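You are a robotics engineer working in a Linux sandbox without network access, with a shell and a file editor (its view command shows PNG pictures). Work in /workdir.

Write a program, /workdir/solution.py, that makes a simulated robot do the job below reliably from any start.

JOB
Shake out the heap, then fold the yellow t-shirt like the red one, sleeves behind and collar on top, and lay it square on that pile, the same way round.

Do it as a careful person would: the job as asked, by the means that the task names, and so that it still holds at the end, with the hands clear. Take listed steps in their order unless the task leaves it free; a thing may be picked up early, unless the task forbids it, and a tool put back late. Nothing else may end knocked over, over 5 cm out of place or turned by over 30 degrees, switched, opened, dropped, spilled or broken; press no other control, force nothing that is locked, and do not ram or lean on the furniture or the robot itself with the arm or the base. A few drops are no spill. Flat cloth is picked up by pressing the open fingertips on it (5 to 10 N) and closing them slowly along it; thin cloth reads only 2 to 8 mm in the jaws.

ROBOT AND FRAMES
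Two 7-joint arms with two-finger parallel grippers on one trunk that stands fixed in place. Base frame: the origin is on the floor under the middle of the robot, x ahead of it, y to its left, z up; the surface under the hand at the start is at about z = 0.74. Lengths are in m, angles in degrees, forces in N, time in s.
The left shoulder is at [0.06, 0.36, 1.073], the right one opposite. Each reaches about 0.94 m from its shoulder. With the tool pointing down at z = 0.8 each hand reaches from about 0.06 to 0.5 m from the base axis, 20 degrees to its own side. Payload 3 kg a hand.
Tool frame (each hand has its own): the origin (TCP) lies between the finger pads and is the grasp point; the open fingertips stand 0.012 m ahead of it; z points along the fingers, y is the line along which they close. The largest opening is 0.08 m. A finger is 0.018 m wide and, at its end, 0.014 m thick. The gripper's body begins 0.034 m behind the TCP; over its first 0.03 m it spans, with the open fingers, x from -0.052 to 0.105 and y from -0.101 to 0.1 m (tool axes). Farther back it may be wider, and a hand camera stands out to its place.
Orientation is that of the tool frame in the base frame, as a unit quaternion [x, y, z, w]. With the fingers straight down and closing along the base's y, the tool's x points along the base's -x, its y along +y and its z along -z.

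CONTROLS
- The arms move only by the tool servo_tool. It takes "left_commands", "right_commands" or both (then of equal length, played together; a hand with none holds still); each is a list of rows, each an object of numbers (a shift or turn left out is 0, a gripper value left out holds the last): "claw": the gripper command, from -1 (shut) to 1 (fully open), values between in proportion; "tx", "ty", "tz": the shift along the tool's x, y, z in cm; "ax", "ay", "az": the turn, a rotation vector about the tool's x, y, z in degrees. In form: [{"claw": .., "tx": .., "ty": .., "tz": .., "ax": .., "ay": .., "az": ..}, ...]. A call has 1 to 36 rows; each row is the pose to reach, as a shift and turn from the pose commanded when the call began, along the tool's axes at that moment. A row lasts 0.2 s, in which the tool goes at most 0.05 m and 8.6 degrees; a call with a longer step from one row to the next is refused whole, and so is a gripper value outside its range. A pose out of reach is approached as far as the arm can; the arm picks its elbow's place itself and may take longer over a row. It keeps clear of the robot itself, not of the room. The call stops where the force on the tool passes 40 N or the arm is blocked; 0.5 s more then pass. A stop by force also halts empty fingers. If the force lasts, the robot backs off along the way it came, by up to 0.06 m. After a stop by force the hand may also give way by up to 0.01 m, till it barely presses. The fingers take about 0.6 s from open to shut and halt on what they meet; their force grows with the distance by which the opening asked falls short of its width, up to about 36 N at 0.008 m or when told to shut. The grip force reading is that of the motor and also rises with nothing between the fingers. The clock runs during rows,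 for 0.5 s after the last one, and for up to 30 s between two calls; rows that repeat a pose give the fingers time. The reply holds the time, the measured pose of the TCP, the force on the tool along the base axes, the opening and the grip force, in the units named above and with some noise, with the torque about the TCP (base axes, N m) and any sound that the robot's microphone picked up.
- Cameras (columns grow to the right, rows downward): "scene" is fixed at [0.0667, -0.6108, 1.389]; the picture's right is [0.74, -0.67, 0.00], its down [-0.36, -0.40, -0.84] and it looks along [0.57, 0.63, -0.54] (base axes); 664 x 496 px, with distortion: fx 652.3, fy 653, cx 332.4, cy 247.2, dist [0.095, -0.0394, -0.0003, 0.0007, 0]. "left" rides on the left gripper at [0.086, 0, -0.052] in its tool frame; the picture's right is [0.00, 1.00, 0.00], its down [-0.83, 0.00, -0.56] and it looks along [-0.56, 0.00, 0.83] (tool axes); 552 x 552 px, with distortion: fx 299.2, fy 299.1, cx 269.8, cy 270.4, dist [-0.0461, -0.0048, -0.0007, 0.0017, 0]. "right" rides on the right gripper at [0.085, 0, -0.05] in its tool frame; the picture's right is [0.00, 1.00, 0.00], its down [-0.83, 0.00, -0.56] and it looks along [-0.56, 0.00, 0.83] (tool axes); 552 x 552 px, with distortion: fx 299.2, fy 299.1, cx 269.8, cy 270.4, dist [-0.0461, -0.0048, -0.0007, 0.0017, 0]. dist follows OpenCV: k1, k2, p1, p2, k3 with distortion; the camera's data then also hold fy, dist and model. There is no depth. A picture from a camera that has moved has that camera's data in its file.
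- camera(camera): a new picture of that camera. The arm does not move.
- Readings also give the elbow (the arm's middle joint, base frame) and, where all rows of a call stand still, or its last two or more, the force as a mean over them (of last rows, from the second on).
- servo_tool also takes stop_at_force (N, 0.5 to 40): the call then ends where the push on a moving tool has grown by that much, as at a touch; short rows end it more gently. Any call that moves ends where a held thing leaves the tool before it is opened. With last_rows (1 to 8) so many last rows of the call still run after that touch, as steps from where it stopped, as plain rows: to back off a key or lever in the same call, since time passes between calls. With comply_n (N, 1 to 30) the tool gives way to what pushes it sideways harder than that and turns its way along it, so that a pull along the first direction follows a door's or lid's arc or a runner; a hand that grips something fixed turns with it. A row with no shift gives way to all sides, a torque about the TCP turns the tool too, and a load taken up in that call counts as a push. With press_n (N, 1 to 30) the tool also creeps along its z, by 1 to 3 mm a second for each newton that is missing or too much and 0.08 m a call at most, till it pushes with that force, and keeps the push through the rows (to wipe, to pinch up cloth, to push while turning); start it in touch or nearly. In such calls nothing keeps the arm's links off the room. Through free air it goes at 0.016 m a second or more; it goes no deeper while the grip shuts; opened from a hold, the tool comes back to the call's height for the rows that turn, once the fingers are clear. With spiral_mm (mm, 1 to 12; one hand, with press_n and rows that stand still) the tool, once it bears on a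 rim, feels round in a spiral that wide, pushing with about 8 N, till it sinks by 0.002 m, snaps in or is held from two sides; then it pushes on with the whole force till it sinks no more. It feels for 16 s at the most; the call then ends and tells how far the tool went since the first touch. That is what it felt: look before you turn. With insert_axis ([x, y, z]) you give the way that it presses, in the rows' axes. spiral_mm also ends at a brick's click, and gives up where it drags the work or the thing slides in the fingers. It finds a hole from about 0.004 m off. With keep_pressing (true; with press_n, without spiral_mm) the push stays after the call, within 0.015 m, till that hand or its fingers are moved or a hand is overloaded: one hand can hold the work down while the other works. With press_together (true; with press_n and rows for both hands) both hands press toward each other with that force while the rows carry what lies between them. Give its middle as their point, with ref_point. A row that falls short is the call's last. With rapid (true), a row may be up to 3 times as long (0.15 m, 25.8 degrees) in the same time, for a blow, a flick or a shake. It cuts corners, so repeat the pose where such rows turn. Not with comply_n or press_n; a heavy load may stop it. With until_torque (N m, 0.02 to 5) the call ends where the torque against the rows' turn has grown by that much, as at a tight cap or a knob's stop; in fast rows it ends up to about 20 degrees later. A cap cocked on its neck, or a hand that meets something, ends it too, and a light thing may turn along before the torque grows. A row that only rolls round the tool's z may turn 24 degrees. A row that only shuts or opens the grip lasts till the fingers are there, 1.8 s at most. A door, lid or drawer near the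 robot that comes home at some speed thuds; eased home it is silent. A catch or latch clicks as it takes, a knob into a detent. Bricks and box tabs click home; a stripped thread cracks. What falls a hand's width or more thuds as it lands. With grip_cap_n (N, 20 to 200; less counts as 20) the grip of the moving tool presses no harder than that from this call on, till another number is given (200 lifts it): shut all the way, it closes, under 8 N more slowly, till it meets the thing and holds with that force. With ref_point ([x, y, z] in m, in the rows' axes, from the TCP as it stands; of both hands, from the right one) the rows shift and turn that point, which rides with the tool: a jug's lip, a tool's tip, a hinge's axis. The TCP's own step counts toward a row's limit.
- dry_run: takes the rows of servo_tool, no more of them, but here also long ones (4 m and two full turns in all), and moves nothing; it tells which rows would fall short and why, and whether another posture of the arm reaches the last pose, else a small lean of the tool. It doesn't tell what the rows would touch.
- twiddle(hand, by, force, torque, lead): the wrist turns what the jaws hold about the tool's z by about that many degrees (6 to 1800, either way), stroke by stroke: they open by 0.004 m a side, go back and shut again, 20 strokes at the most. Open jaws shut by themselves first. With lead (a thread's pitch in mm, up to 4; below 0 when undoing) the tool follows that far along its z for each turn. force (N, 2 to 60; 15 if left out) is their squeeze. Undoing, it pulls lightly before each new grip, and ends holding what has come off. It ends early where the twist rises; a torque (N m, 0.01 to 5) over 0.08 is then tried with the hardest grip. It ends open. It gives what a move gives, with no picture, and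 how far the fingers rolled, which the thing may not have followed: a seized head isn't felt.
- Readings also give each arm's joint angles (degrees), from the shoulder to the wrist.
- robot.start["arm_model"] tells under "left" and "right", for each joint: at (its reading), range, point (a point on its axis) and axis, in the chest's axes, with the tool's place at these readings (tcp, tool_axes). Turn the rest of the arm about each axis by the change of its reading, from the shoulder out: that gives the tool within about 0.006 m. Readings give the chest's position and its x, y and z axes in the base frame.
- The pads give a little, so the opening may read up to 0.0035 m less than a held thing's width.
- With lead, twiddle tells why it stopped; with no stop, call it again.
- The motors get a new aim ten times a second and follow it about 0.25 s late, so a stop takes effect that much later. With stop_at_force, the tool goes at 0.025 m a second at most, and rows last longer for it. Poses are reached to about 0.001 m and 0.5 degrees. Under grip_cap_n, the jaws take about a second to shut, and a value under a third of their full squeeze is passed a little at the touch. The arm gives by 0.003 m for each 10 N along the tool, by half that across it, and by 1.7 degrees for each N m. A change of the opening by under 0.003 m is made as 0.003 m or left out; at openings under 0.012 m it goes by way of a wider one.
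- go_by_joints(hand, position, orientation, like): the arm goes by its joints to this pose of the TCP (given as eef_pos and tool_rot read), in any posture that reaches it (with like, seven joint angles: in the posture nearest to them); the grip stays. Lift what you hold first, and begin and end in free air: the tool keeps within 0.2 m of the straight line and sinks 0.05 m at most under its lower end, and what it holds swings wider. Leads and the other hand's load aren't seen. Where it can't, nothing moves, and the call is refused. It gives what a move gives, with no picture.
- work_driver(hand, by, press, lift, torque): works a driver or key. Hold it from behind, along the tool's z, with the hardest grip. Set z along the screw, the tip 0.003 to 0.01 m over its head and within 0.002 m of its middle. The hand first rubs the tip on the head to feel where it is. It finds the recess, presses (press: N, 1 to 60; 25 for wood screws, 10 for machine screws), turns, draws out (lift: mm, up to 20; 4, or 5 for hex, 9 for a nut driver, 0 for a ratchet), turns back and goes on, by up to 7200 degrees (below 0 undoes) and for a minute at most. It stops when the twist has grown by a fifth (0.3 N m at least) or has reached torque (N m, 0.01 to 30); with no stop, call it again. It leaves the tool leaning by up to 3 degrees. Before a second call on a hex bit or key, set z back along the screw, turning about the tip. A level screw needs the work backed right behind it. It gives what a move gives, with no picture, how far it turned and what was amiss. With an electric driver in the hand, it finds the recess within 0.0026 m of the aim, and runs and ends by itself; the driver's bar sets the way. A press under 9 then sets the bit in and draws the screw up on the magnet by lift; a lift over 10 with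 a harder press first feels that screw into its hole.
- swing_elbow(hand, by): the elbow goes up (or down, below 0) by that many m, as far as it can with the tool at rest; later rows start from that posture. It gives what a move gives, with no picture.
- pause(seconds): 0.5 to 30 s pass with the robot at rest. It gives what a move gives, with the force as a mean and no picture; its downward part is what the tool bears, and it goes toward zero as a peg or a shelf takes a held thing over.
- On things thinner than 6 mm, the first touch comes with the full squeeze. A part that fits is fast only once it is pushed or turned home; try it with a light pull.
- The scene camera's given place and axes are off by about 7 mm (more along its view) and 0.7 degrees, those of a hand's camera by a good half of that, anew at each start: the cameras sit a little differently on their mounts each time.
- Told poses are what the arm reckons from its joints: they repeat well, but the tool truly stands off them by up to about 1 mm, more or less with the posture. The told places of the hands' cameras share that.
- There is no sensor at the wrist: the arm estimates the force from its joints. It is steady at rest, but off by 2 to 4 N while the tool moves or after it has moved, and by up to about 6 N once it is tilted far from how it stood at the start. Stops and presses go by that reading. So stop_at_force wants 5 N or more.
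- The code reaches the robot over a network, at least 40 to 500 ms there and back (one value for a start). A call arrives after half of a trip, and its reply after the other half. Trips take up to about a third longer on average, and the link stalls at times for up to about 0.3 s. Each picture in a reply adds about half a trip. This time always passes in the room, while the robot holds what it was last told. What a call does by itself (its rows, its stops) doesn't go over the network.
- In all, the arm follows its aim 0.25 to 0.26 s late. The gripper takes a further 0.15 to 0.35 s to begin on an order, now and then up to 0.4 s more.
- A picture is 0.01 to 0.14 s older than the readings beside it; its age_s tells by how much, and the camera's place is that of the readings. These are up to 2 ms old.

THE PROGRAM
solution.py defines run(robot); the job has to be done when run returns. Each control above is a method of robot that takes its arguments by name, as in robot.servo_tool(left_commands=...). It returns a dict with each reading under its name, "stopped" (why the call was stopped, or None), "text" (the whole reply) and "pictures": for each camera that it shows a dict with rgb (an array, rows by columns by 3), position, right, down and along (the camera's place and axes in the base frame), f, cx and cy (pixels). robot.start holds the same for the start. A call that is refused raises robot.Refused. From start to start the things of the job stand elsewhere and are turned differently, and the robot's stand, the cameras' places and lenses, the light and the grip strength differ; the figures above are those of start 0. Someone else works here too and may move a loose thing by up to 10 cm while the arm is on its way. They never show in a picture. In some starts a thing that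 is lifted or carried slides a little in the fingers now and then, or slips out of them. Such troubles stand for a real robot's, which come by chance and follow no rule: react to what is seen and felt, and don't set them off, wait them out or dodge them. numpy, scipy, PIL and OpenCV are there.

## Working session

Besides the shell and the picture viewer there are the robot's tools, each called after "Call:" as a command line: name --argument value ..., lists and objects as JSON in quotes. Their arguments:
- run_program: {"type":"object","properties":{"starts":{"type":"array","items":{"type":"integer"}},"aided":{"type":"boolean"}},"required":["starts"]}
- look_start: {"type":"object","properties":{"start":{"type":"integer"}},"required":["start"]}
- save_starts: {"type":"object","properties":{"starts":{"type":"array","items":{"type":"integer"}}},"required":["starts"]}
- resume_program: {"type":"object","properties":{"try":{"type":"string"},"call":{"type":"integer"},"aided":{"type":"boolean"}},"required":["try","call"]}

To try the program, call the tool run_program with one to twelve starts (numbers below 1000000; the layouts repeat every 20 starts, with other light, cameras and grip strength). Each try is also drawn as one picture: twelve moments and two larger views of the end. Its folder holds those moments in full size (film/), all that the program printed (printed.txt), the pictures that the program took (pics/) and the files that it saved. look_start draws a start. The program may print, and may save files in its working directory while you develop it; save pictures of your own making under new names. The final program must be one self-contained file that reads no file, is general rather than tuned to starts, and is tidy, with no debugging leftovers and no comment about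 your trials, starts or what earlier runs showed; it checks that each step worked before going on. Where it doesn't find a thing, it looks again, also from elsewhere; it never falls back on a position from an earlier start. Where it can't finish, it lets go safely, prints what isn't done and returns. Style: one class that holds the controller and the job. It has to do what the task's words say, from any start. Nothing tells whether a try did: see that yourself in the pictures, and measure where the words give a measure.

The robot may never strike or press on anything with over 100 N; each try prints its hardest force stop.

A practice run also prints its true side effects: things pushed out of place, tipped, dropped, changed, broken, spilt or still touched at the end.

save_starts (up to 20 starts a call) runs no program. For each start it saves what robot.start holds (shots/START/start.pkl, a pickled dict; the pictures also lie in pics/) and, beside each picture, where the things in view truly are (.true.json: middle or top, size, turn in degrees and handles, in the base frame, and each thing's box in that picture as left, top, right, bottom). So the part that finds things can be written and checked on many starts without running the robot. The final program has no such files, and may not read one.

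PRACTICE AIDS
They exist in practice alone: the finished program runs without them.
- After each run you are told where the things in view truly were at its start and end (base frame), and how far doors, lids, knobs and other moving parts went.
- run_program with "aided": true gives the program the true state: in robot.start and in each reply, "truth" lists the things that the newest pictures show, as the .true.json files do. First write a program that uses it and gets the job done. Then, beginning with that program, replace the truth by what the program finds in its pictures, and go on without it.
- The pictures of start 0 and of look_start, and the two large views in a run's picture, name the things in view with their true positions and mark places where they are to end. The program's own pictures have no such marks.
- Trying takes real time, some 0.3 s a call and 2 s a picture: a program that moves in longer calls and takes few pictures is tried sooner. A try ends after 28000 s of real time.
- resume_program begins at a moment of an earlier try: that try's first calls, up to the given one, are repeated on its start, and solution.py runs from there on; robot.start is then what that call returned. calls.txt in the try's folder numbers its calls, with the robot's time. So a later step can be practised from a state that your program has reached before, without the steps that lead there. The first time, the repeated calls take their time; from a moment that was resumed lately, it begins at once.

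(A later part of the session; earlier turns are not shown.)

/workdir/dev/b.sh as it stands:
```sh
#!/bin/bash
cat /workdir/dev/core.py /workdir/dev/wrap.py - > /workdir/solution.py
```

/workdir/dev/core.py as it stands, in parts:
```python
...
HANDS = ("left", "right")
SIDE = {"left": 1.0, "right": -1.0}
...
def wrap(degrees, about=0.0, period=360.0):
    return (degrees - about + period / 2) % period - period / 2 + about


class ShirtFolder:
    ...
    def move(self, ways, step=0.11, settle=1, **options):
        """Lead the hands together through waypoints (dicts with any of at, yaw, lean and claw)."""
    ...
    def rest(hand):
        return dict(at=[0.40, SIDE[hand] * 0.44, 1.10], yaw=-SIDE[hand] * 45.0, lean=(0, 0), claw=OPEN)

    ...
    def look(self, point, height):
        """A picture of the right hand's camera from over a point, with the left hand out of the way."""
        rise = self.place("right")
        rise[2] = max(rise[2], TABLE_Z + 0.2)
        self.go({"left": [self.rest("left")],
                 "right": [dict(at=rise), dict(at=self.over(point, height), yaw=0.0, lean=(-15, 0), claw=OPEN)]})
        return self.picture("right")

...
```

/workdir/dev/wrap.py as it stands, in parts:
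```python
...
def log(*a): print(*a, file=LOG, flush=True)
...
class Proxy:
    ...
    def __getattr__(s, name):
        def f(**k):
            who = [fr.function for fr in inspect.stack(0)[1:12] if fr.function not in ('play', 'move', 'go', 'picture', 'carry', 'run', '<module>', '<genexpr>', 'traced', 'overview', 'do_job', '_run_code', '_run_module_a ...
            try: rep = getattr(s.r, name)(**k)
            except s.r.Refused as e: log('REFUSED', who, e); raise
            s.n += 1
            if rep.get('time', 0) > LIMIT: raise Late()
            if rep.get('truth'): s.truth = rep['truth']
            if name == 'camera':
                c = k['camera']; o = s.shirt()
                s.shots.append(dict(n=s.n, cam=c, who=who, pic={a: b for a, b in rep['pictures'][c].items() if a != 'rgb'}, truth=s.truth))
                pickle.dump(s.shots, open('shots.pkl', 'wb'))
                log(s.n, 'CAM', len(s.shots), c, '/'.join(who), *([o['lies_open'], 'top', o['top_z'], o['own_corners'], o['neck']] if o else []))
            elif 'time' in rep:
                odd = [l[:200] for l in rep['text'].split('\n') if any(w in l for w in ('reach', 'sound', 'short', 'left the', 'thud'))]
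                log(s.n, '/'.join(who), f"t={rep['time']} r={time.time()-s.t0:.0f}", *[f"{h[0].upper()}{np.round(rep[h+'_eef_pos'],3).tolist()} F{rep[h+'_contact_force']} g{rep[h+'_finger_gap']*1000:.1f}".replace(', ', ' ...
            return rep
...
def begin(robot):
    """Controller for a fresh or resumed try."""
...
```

View /workdir/pics/m.png

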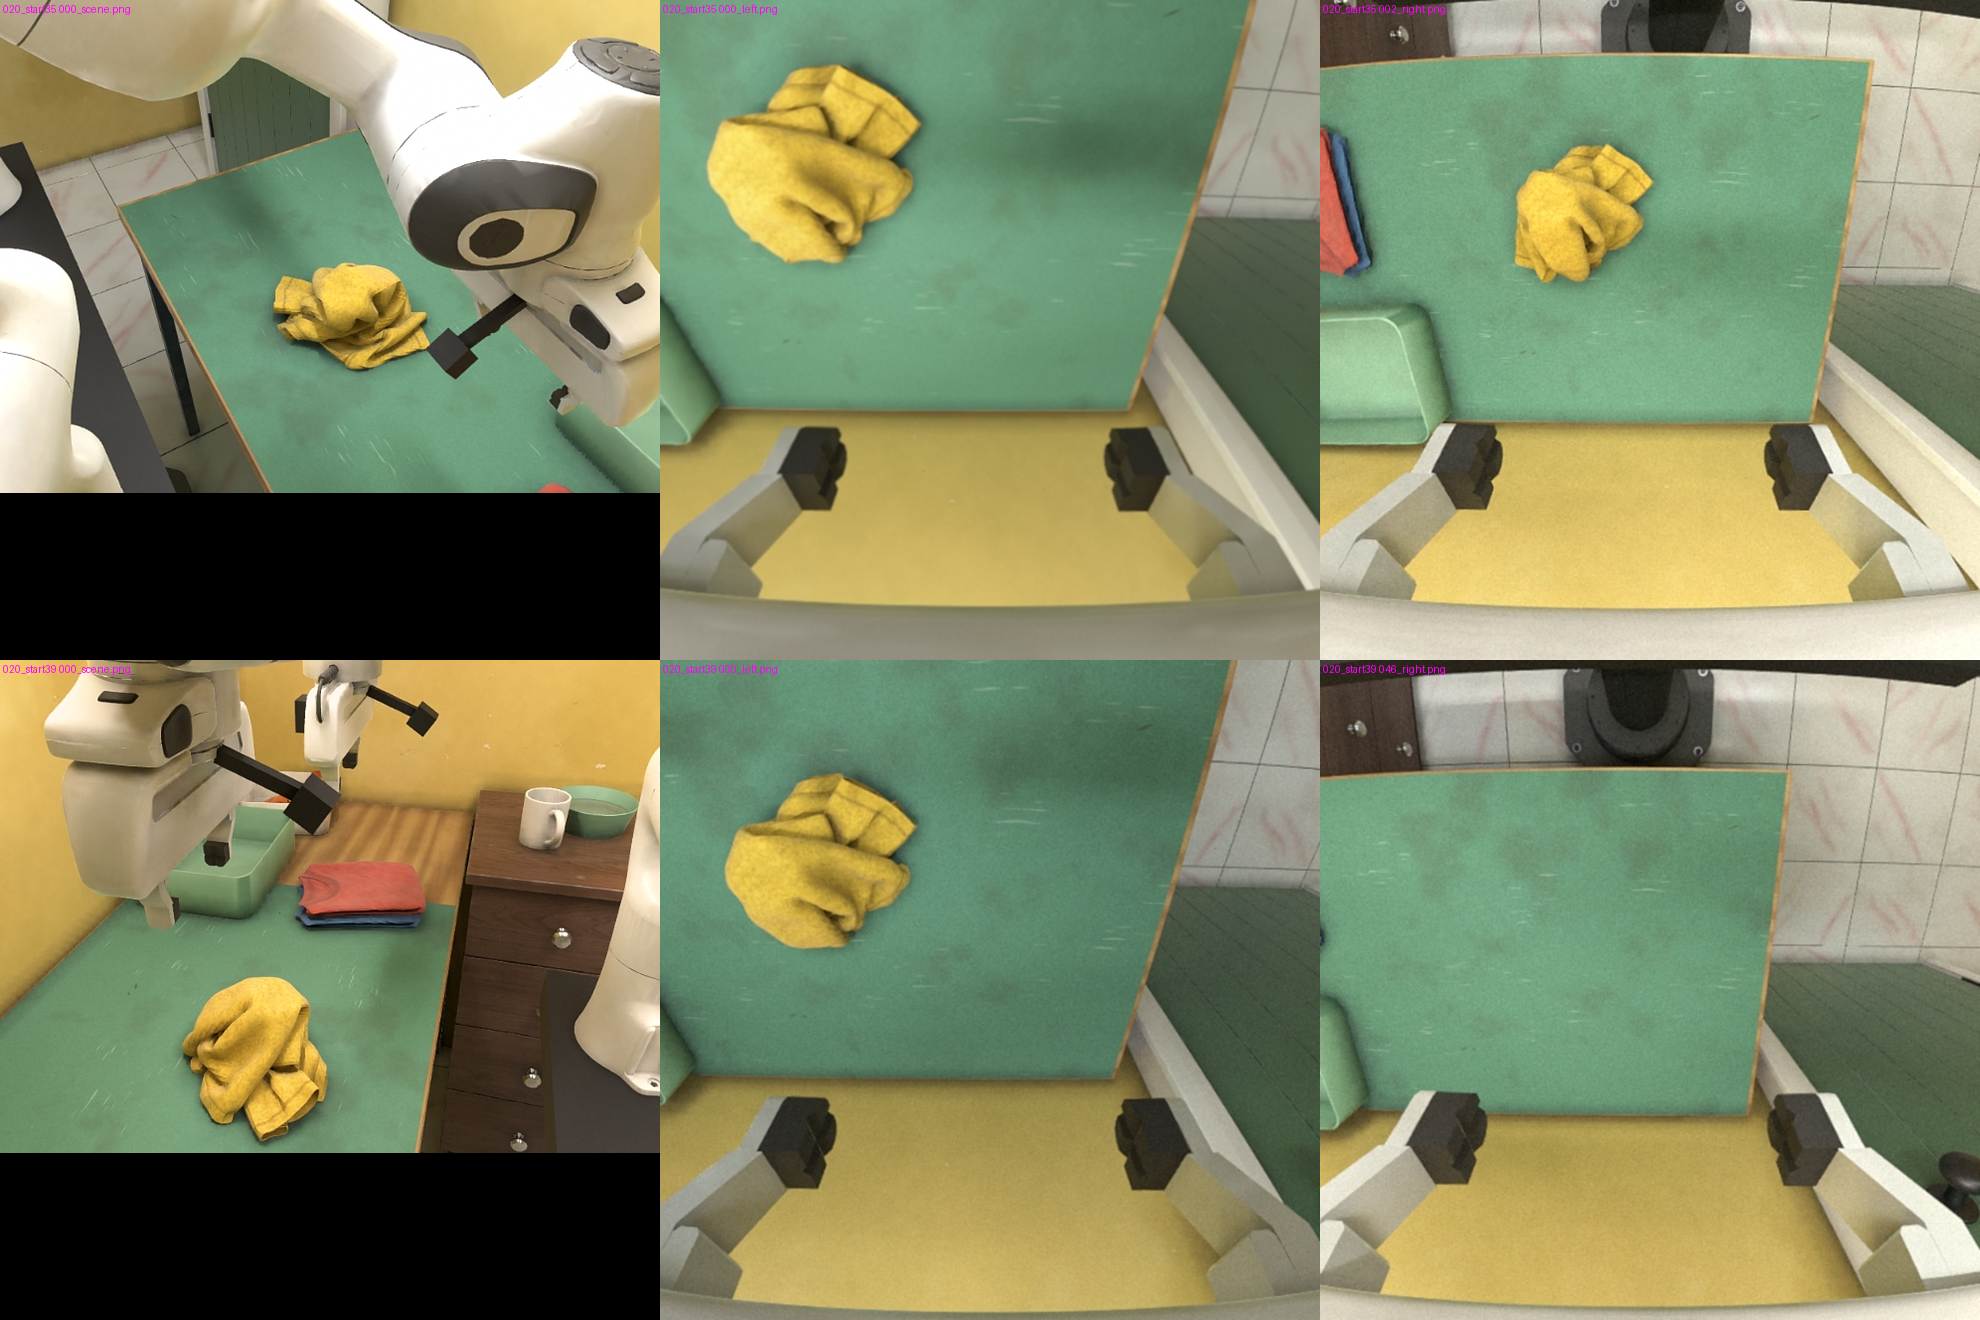

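```bash
cd /workdir
python3 - <<'EOF'
s=open('dev/wrap.py').read()
s=s.replace("""g{rep[h+'_finger_gap']*1000:.1f}".replace""","""g{rep[h+'_finger_gap']*1000:.1f} j{rep[h+'_joint angles'][2]:.0f}/{rep[h+'_joint angles'][4]:.0f}".replace""") if False else s
s=s.replace("""g{rep[h+'_finger_gap']*1000:.1f}".replace""","""g{rep[h+'_finger_gap']*1000:.1f} j{rep.get(h+'_joint angles',[0]*7)[4]:.0f}".replace""")
open('dev/wrap.py','w').write(s)
EOF
cat > dev/exp.py <<'EOF'
def run(robot):
    px,f=begin(robot)
    def J(tag,ok=True): log('##',tag,ok,*[f"{h[0]} {f.state[h+'_joint angles']} e{np.round(f.state[h+'_elbow'],2).tolist()}".replace(', ',',') for h in HANDS])
    def pair(x,z,span,lean,y=0.0): return {h:[dict(at=[x,y+SIDE[h]*span/2,z],yaw=-SIDE[h]*90,lean=(0,-SIDE[h]*lean),claw=0.0)] for h in HANDS}
    J('start'); f.look((0.52,-0.1),0.49); J('look')
    for rep in range(2):
        f.move({'left':[dict(at=[0.66,0.10,0.95],yaw=0,lean=(0,0)),dict(at=[0.66,0.02,0.88])],'right':[f.rest('right')]}); J('L hem')
        f.move({'right':[dict(at=[0.66,-0.12,0.95],yaw=0,lean=(0,0)),dict(at=[0.66,-0.02,0.88])],'left':[f.rest('left')]}); J('R hem')
        f.look((0.52,-0.04),0.49); J('look')
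    for swing in (0,1):
        J('wide',f.move(pair(0.33,0.95,0.26,11)))
        if swing:
            for h in HANDS: r=px.swing_elbow(hand=h,by=0.3); f.state.update(r); log(r['text'][:150])
            J('swung')
        J('near',f.move(pair(0.33,0.83,0.145,11),step=0.03))
        J('far',f.move(pair(0.68,0.83,0.145,11),step=0.045))
        J('far close',f.move(pair(0.68,0.83,0.10,11),step=0.01))
        J('far',f.move(pair(0.68,0.83,0.16,11),step=0.045))
        J('near',f.move(pair(0.25,0.83,0.16,11),step=0.045))
        J('near close',f.move(pair(0.25,0.83,0.10,11),step=0.01))
        J('wide',f.move(pair(0.33,0.95,0.26,11)))
        f.look((0.52,-0.04),0.49); J('look')
EOF
dev/b.sh < dev/exp.py
```

```text
(no output)
```

Call:
run_program --starts '[7]' --aided true

```text
start 7: the program ran to its end; ended at 64 s after 32 calls; force stops 0; side effects: none; picture: runs/021_start7/film.png
truly, at the start (base frame, m): yellow t-shirt middle [0.524, -0.249, 0.772], its own corners (two of the hem, then the upper outer ends) [[0.603, -0.244, 0.741], [0.531, -0.254, 0.741], [0.475, -0.151, 0.741], [0.579, -0.326, 0.741]], the middle of its top edge [0.44, -0.227, 0.745], 20% lying open; folded red t-shirt middle [0.472, -0.563, 0.771], turned -98.0 degrees; folded blue t-shirt middle [0.482, -0.567, 0.75], turned -100.0 degrees
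truly, at the end (base frame, m): yellow t-shirt middle [0.524, -0.249, 0.772], its own corners (two of the hem, then the upper outer ends) [[0.603, -0.244, 0.741], [0.531, -0.254, 0.741], [0.475, -0.151, 0.741], [0.579, -0.326, 0.741]], the middle of its top edge [0.44, -0.227, 0.745], 20% lying open
```

```bash
cd /workdir; grep -E "^##|STOP|reach|swing|elbow" runs/021_start7/log.txt | cut -c1-300
```

```text
## start True l [46.3,-2.3,2.8,122.1,0.1,60.2,49.0] e[0.11,0.31,1.39] r [-20.6,-25.0,-0.1,139.6,0.0,65.5,-20.8] e[0.0,-0.34,1.39]
## look True l [27.7,-46.0,-34.5,148.2,-25.1,73.7,-35.2] e[-0.08,0.48,1.34] r [-1.3,4.3,29.3,88.6,5.1,100.9,28.8] e[0.16,-0.32,1.38]
## L hem True l [46.9,39.1,-20.5,93.3,16.7,50.8,20.1] e[0.26,0.19,1.27] r [-10.6,-37.1,-2.3,149.2,-1.5,67.9,-57.3] e[-0.06,-0.34,1.38]
## R hem True l [27.6,-45.6,-34.6,148.0,-24.9,73.4,-36.0] e[-0.08,0.48,1.34] r [14.1,38.9,18.2,92.9,-14.7,50.6,38.2] e[0.31,-0.27,1.27]
## look True l [27.6,-45.4,-34.2,147.8,-24.9,74.0,-35.8] e[-0.08,0.48,1.34] r [10.1,10.5,24.5,81.1,4.2,101.7,35.3] e[0.18,-0.3,1.37]
## L hem True l [47.2,39.2,-21.2,93.2,17.1,50.6,20.0] e[0.26,0.19,1.27] r [-4.7,-37.4,-7.5,149.3,-4.7,68.0,-54.1] e[-0.07,-0.36,1.37]
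## R hem True l [28.5,-45.5,-35.1,147.5,-25.4,74.0,-35.6] e[-0.07,0.49,1.34] r [18.4,38.0,13.2,93.3,-10.7,50.0,35.8] e[0.3,-0.26,1.27]
## look True l [28.2,-45.9,-34.7,147.9,-25.3,74.1,-35.0] e[-0.08,0.49,1.34] r [15.1,9.8,18.6,81.4,5.3,101.6,34.3] e[0.18,-0.3,1.37]
## wide True l [66.1,-29.2,-33.5,166.7,-12.8,32.1,-44.2] e[0.06,0.46,1.38] r [28.9,-25.6,11.4,166.1,24.6,34.4,-70.5] e[-0.0,-0.38,1.39]
## near True l [43.6,5.9,8.2,158.8,41.3,9.1,-79.2] e[0.13,0.27,1.38] r [36.2,6.0,14.8,159.1,37.7,8.5,-76.4] e[0.14,-0.28,1.38]
## far True l [20.9,39.9,2.8,98.8,13.8,37.8,-77.7] e[0.31,0.26,1.26] r [24.1,39.9,-0.9,98.6,17.6,38.5,-79.8] e[0.3,-0.25,1.26]
## far close True l [-5.8,48.3,35.3,95.9,-23.7,40.3,-53.3] e[0.34,0.34,1.23] r [25.9,40.9,-0.7,96.7,16.8,38.5,-77.6] e[0.3,-0.24,1.26]
## far True l [-9.2,46.7,35.6,99.0,-23.2,39.2,-55.7] e[0.34,0.36,1.24] r [23.5,39.5,-0.6,99.2,17.0,38.3,-80.2] e[0.3,-0.25,1.26]
## near True l [-41.2,8.7,87.5,169.4,-16.0,6.2,-28.4] e[0.15,0.33,1.39] r [38.2,-0.2,23.4,167.4,37.7,9.0,-65.3] e[0.1,-0.29,1.39]
## near close True l [-14.8,8.0,65.8,167.3,-12.1,1.0,-27.5] e[0.15,0.31,1.38] r [39.9,3.5,26.6,164.0,48.6,3.8,-71.8] e[0.11,-0.27,1.38]
## wide True l [-91.8,41.9,119.7,164.2,-42.4,40.9,-23.4] e[0.13,0.54,1.34] r [27.1,-25.5,13.2,165.8,25.1,34.8,-71.0] e[-0.01,-0.37,1.39]
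## look True l [-131.9,59.4,132.4,146.1,-39.8,84.5,-21.4] e[-0.06,0.58,1.28] r [11.3,10.2,23.0,81.3,4.8,101.6,35.1] e[0.18,-0.3,1.37]
## wide True l [-92.0,41.8,120.1,164.1,-42.1,41.2,-23.3] e[0.13,0.54,1.34] r [25.4,-25.6,15.2,165.9,26.7,34.8,-72.4] e[-0.01,-0.37,1.39]
22  t=43.7 r=90 L[0.33,0.129,0.951] F[0.2,-0.1,-0.5] g40.1 j2 R[0.33,-0.131,0.949] F[0.9,-0.6,1.0] g40.1 j27  left hand out of reach, approached as far as the arm can: row 1
23  t=44.8 r=91 L[0.33,0.13,0.951] F[0.1,0.4,-1.0] g40.1 j2 R[0.33,-0.131,0.949] F[1.0,-0.5,0.9] g40.1 j27  right hand out of reach, approached as far as the arm can: row 1
## swung True l [-126.8,26.4,162.7,166.8,2.0,31.8,-54.2] e[0.04,0.43,1.39] r [25.4,-25.6,15.2,165.8,26.7,34.9,-72.2] e[-0.01,-0.37,1.39]
## near True l [-33.2,22.0,63.8,157.1,-53.5,12.3,-9.9] e[0.23,0.38,1.35] r [31.2,6.2,19.7,159.1,39.0,8.1,-77.5] e[0.14,-0.28,1.38]
## far True l [-20.6,56.9,51.6,96.5,-44.3,46.3,-43.9] e[0.36,0.4,1.2] r [22.7,39.7,1.0,98.8,15.2,37.9,-78.4] e[0.3,-0.26,1.26]
## far close True l [-17.6,57.8,51.2,94.0,-44.1,47.0,-42.8] e[0.36,0.39,1.2] r [24.1,41.3,1.2,96.1,14.6,39.2,-76.2] e[0.31,-0.25,1.26]
## far True l [-21.5,56.1,51.4,97.5,-43.7,45.8,-44.7] e[0.35,0.41,1.21] r [21.4,39.3,1.6,99.7,15.3,37.6,-79.4] e[0.3,-0.26,1.27]
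## near True l [-41.5,14.9,81.0,166.8,-42.6,10.4,-9.1] e[0.18,0.36,1.38] r [35.5,-0.2,25.9,167.1,36.9,9.5,-64.8] e[0.1,-0.29,1.39]
## near close True l [-17.9,11.6,61.9,164.5,-43.1,3.6,-4.3] e[0.18,0.32,1.38] r [36.7,3.5,29.1,164.3,45.9,3.8,-70.0] e[0.11,-0.27,1.38]
## wide True l [-87.7,47.3,114.6,163.4,-49.5,45.1,-19.1] e[0.14,0.57,1.31] r [25.2,-25.9,15.7,165.9,27.3,34.9,-72.2] e[-0.01,-0.37,1.39]
## look True l [-128.1,63.1,130.7,145.7,-42.7,87.2,-18.4] e[-0.05,0.6,1.26] r [9.0,10.7,25.8,80.8,4.1,101.9,35.6] e[0.18,-0.3,1.37]
```

```bash
cd /workdir; wc dev/core.py; cat dev/wrap.py; cat dev/b.sh
```

```text
  719  4621 39186 dev/core.py

import time, pickle, traceback, inspect
LOG = open('log.txt', 'w')
def log(*a): print(*a, file=LOG, flush=True)
def short(v):
    if isinstance(v, dict): return '{' + ' '.join(f'{k}={short(x)}' for k, x in v.items() if k not in ('rgb', 'inward', 'index')) + '}' if 'rgb' not in v else 'pic'
    if isinstance(v, np.ndarray): return 'mask' if v.size > 40 else str(np.round(v, 3).tolist()).replace(' ', '')
    if isinstance(v, (list, tuple)): return '[' + ','.join(map(short, v)) + ']'
    if isinstance(v, float): return f'{v:.3f}'
    return str(v)
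LIMIT = 290
class Late(Exception): pass
class Proxy:
    def __init__(s, r):
        s.r = r; s.start = r.start; s.Refused = r.Refused; s.t0 = time.time(); s.truth = r.start.get('truth'); s.n = 0; s.shots = []
    def shirt(s):
        for o in (s.truth or []):
            if 'yellow' in o['name']: return o
    def __getattr__(s, name):
        def f(**k):
            who = [fr.function for fr in inspect.stack(0)[1:12] if fr.function not in ('play', 'move', 'go', 'picture', 'carry', 'run', '<module>', '<genexpr>', 'traced', 'overview', 'do_job', '_run_code', '_run_module_as_main')][:3]
            try: rep = getattr(s.r, name)(**k)
            except s.r.Refused as e: log('REFUSED', who, e); raise
            s.n += 1
            if rep.get('time', 0) > LIMIT: raise Late()
            if rep.get('truth'): s.truth = rep['truth']
            if name == 'camera':
                c = k['camera']; o = s.shirt()
                s.shots.append(dict(n=s.n, cam=c, who=who, pic={a: b for a, b in rep['pictures'][c].items() if a != 'rgb'}, truth=s.truth))
                pickle.dump(s.shots, open('shots.pkl', 'wb'))
                log(s.n, 'CAM', len(s.shots), c, '/'.join(who), *([o['lies_open'], 'top', o['top_z'], o['own_corners'], o['neck']] if o else []))
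            elif 'time' in rep:
                odd = [l[:200] for l in rep['text'].split('\n') if any(w in l for w in ('reach', 'sound', 'short', 'left the', 'thud'))]
                log(s.n, '/'.join(who), f"t={rep['time']} r={time.time()-s.t0:.0f}", *[f"{h[0].upper()}{np.round(rep[h+'_eef_pos'],3).tolist()} F{rep[h+'_contact_force']} g{rep[h+'_finger_gap']*1000:.1f} j{rep.get(h+'_joint angles',[0]*7)[4]:.0f}".replace(', ', ',') for h in HANDS if name != 'servo_tool' or h + '_commands' in k], ('STOP ' + rep['stopped'][:130]) if rep['stopped'] else '', *odd)
            return rep
        return f
def trace(name):
    g = getattr(ShirtFolder, name)
    def traced(self, *a, **k):
        try: r = g(self, *a, **k)
        except RuntimeError as e: log('  !', name, e); raise
        log('  =', name, short([x for x in a if isinstance(x, str)] or ''), short(r)); return r
    setattr(ShirtFolder, name, traced)
for _n in 'survey oblong agreement find_hem flat_shirt neckline spread pull_taut lay_flat fold_sides fold_across fetch_pile stack check_stack return_pile check_packet'.split():
    if hasattr(ShirtFolder, _n): trace(_n)
def begin(robot):
    """Controller for a fresh or resumed try."""
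    st = robot.start
    if 'arm_model' not in st:
        st['arm_model'] = {h: dict(point=[[0.06, 0.36 * SIDE[h], 0.0]]) for h in HANDS}
    st.setdefault('chest position', [0, 0, 1.073])
    px = Proxy(robot); f = ShirtFolder(px)
    for h in HANDS:
        f.read_attitude(h, [np.r_[f.place(h), -SIDE[h] * 60.0, 0, 0]])
    return px, f
def run(robot):
    px, f = begin(robot)
    try: f.do_job()
    except Late: print('dev time limit')
#!/bin/bash
cat /workdir/dev/core.py /workdir/dev/wrap.py - > /workdir/solution.py
```

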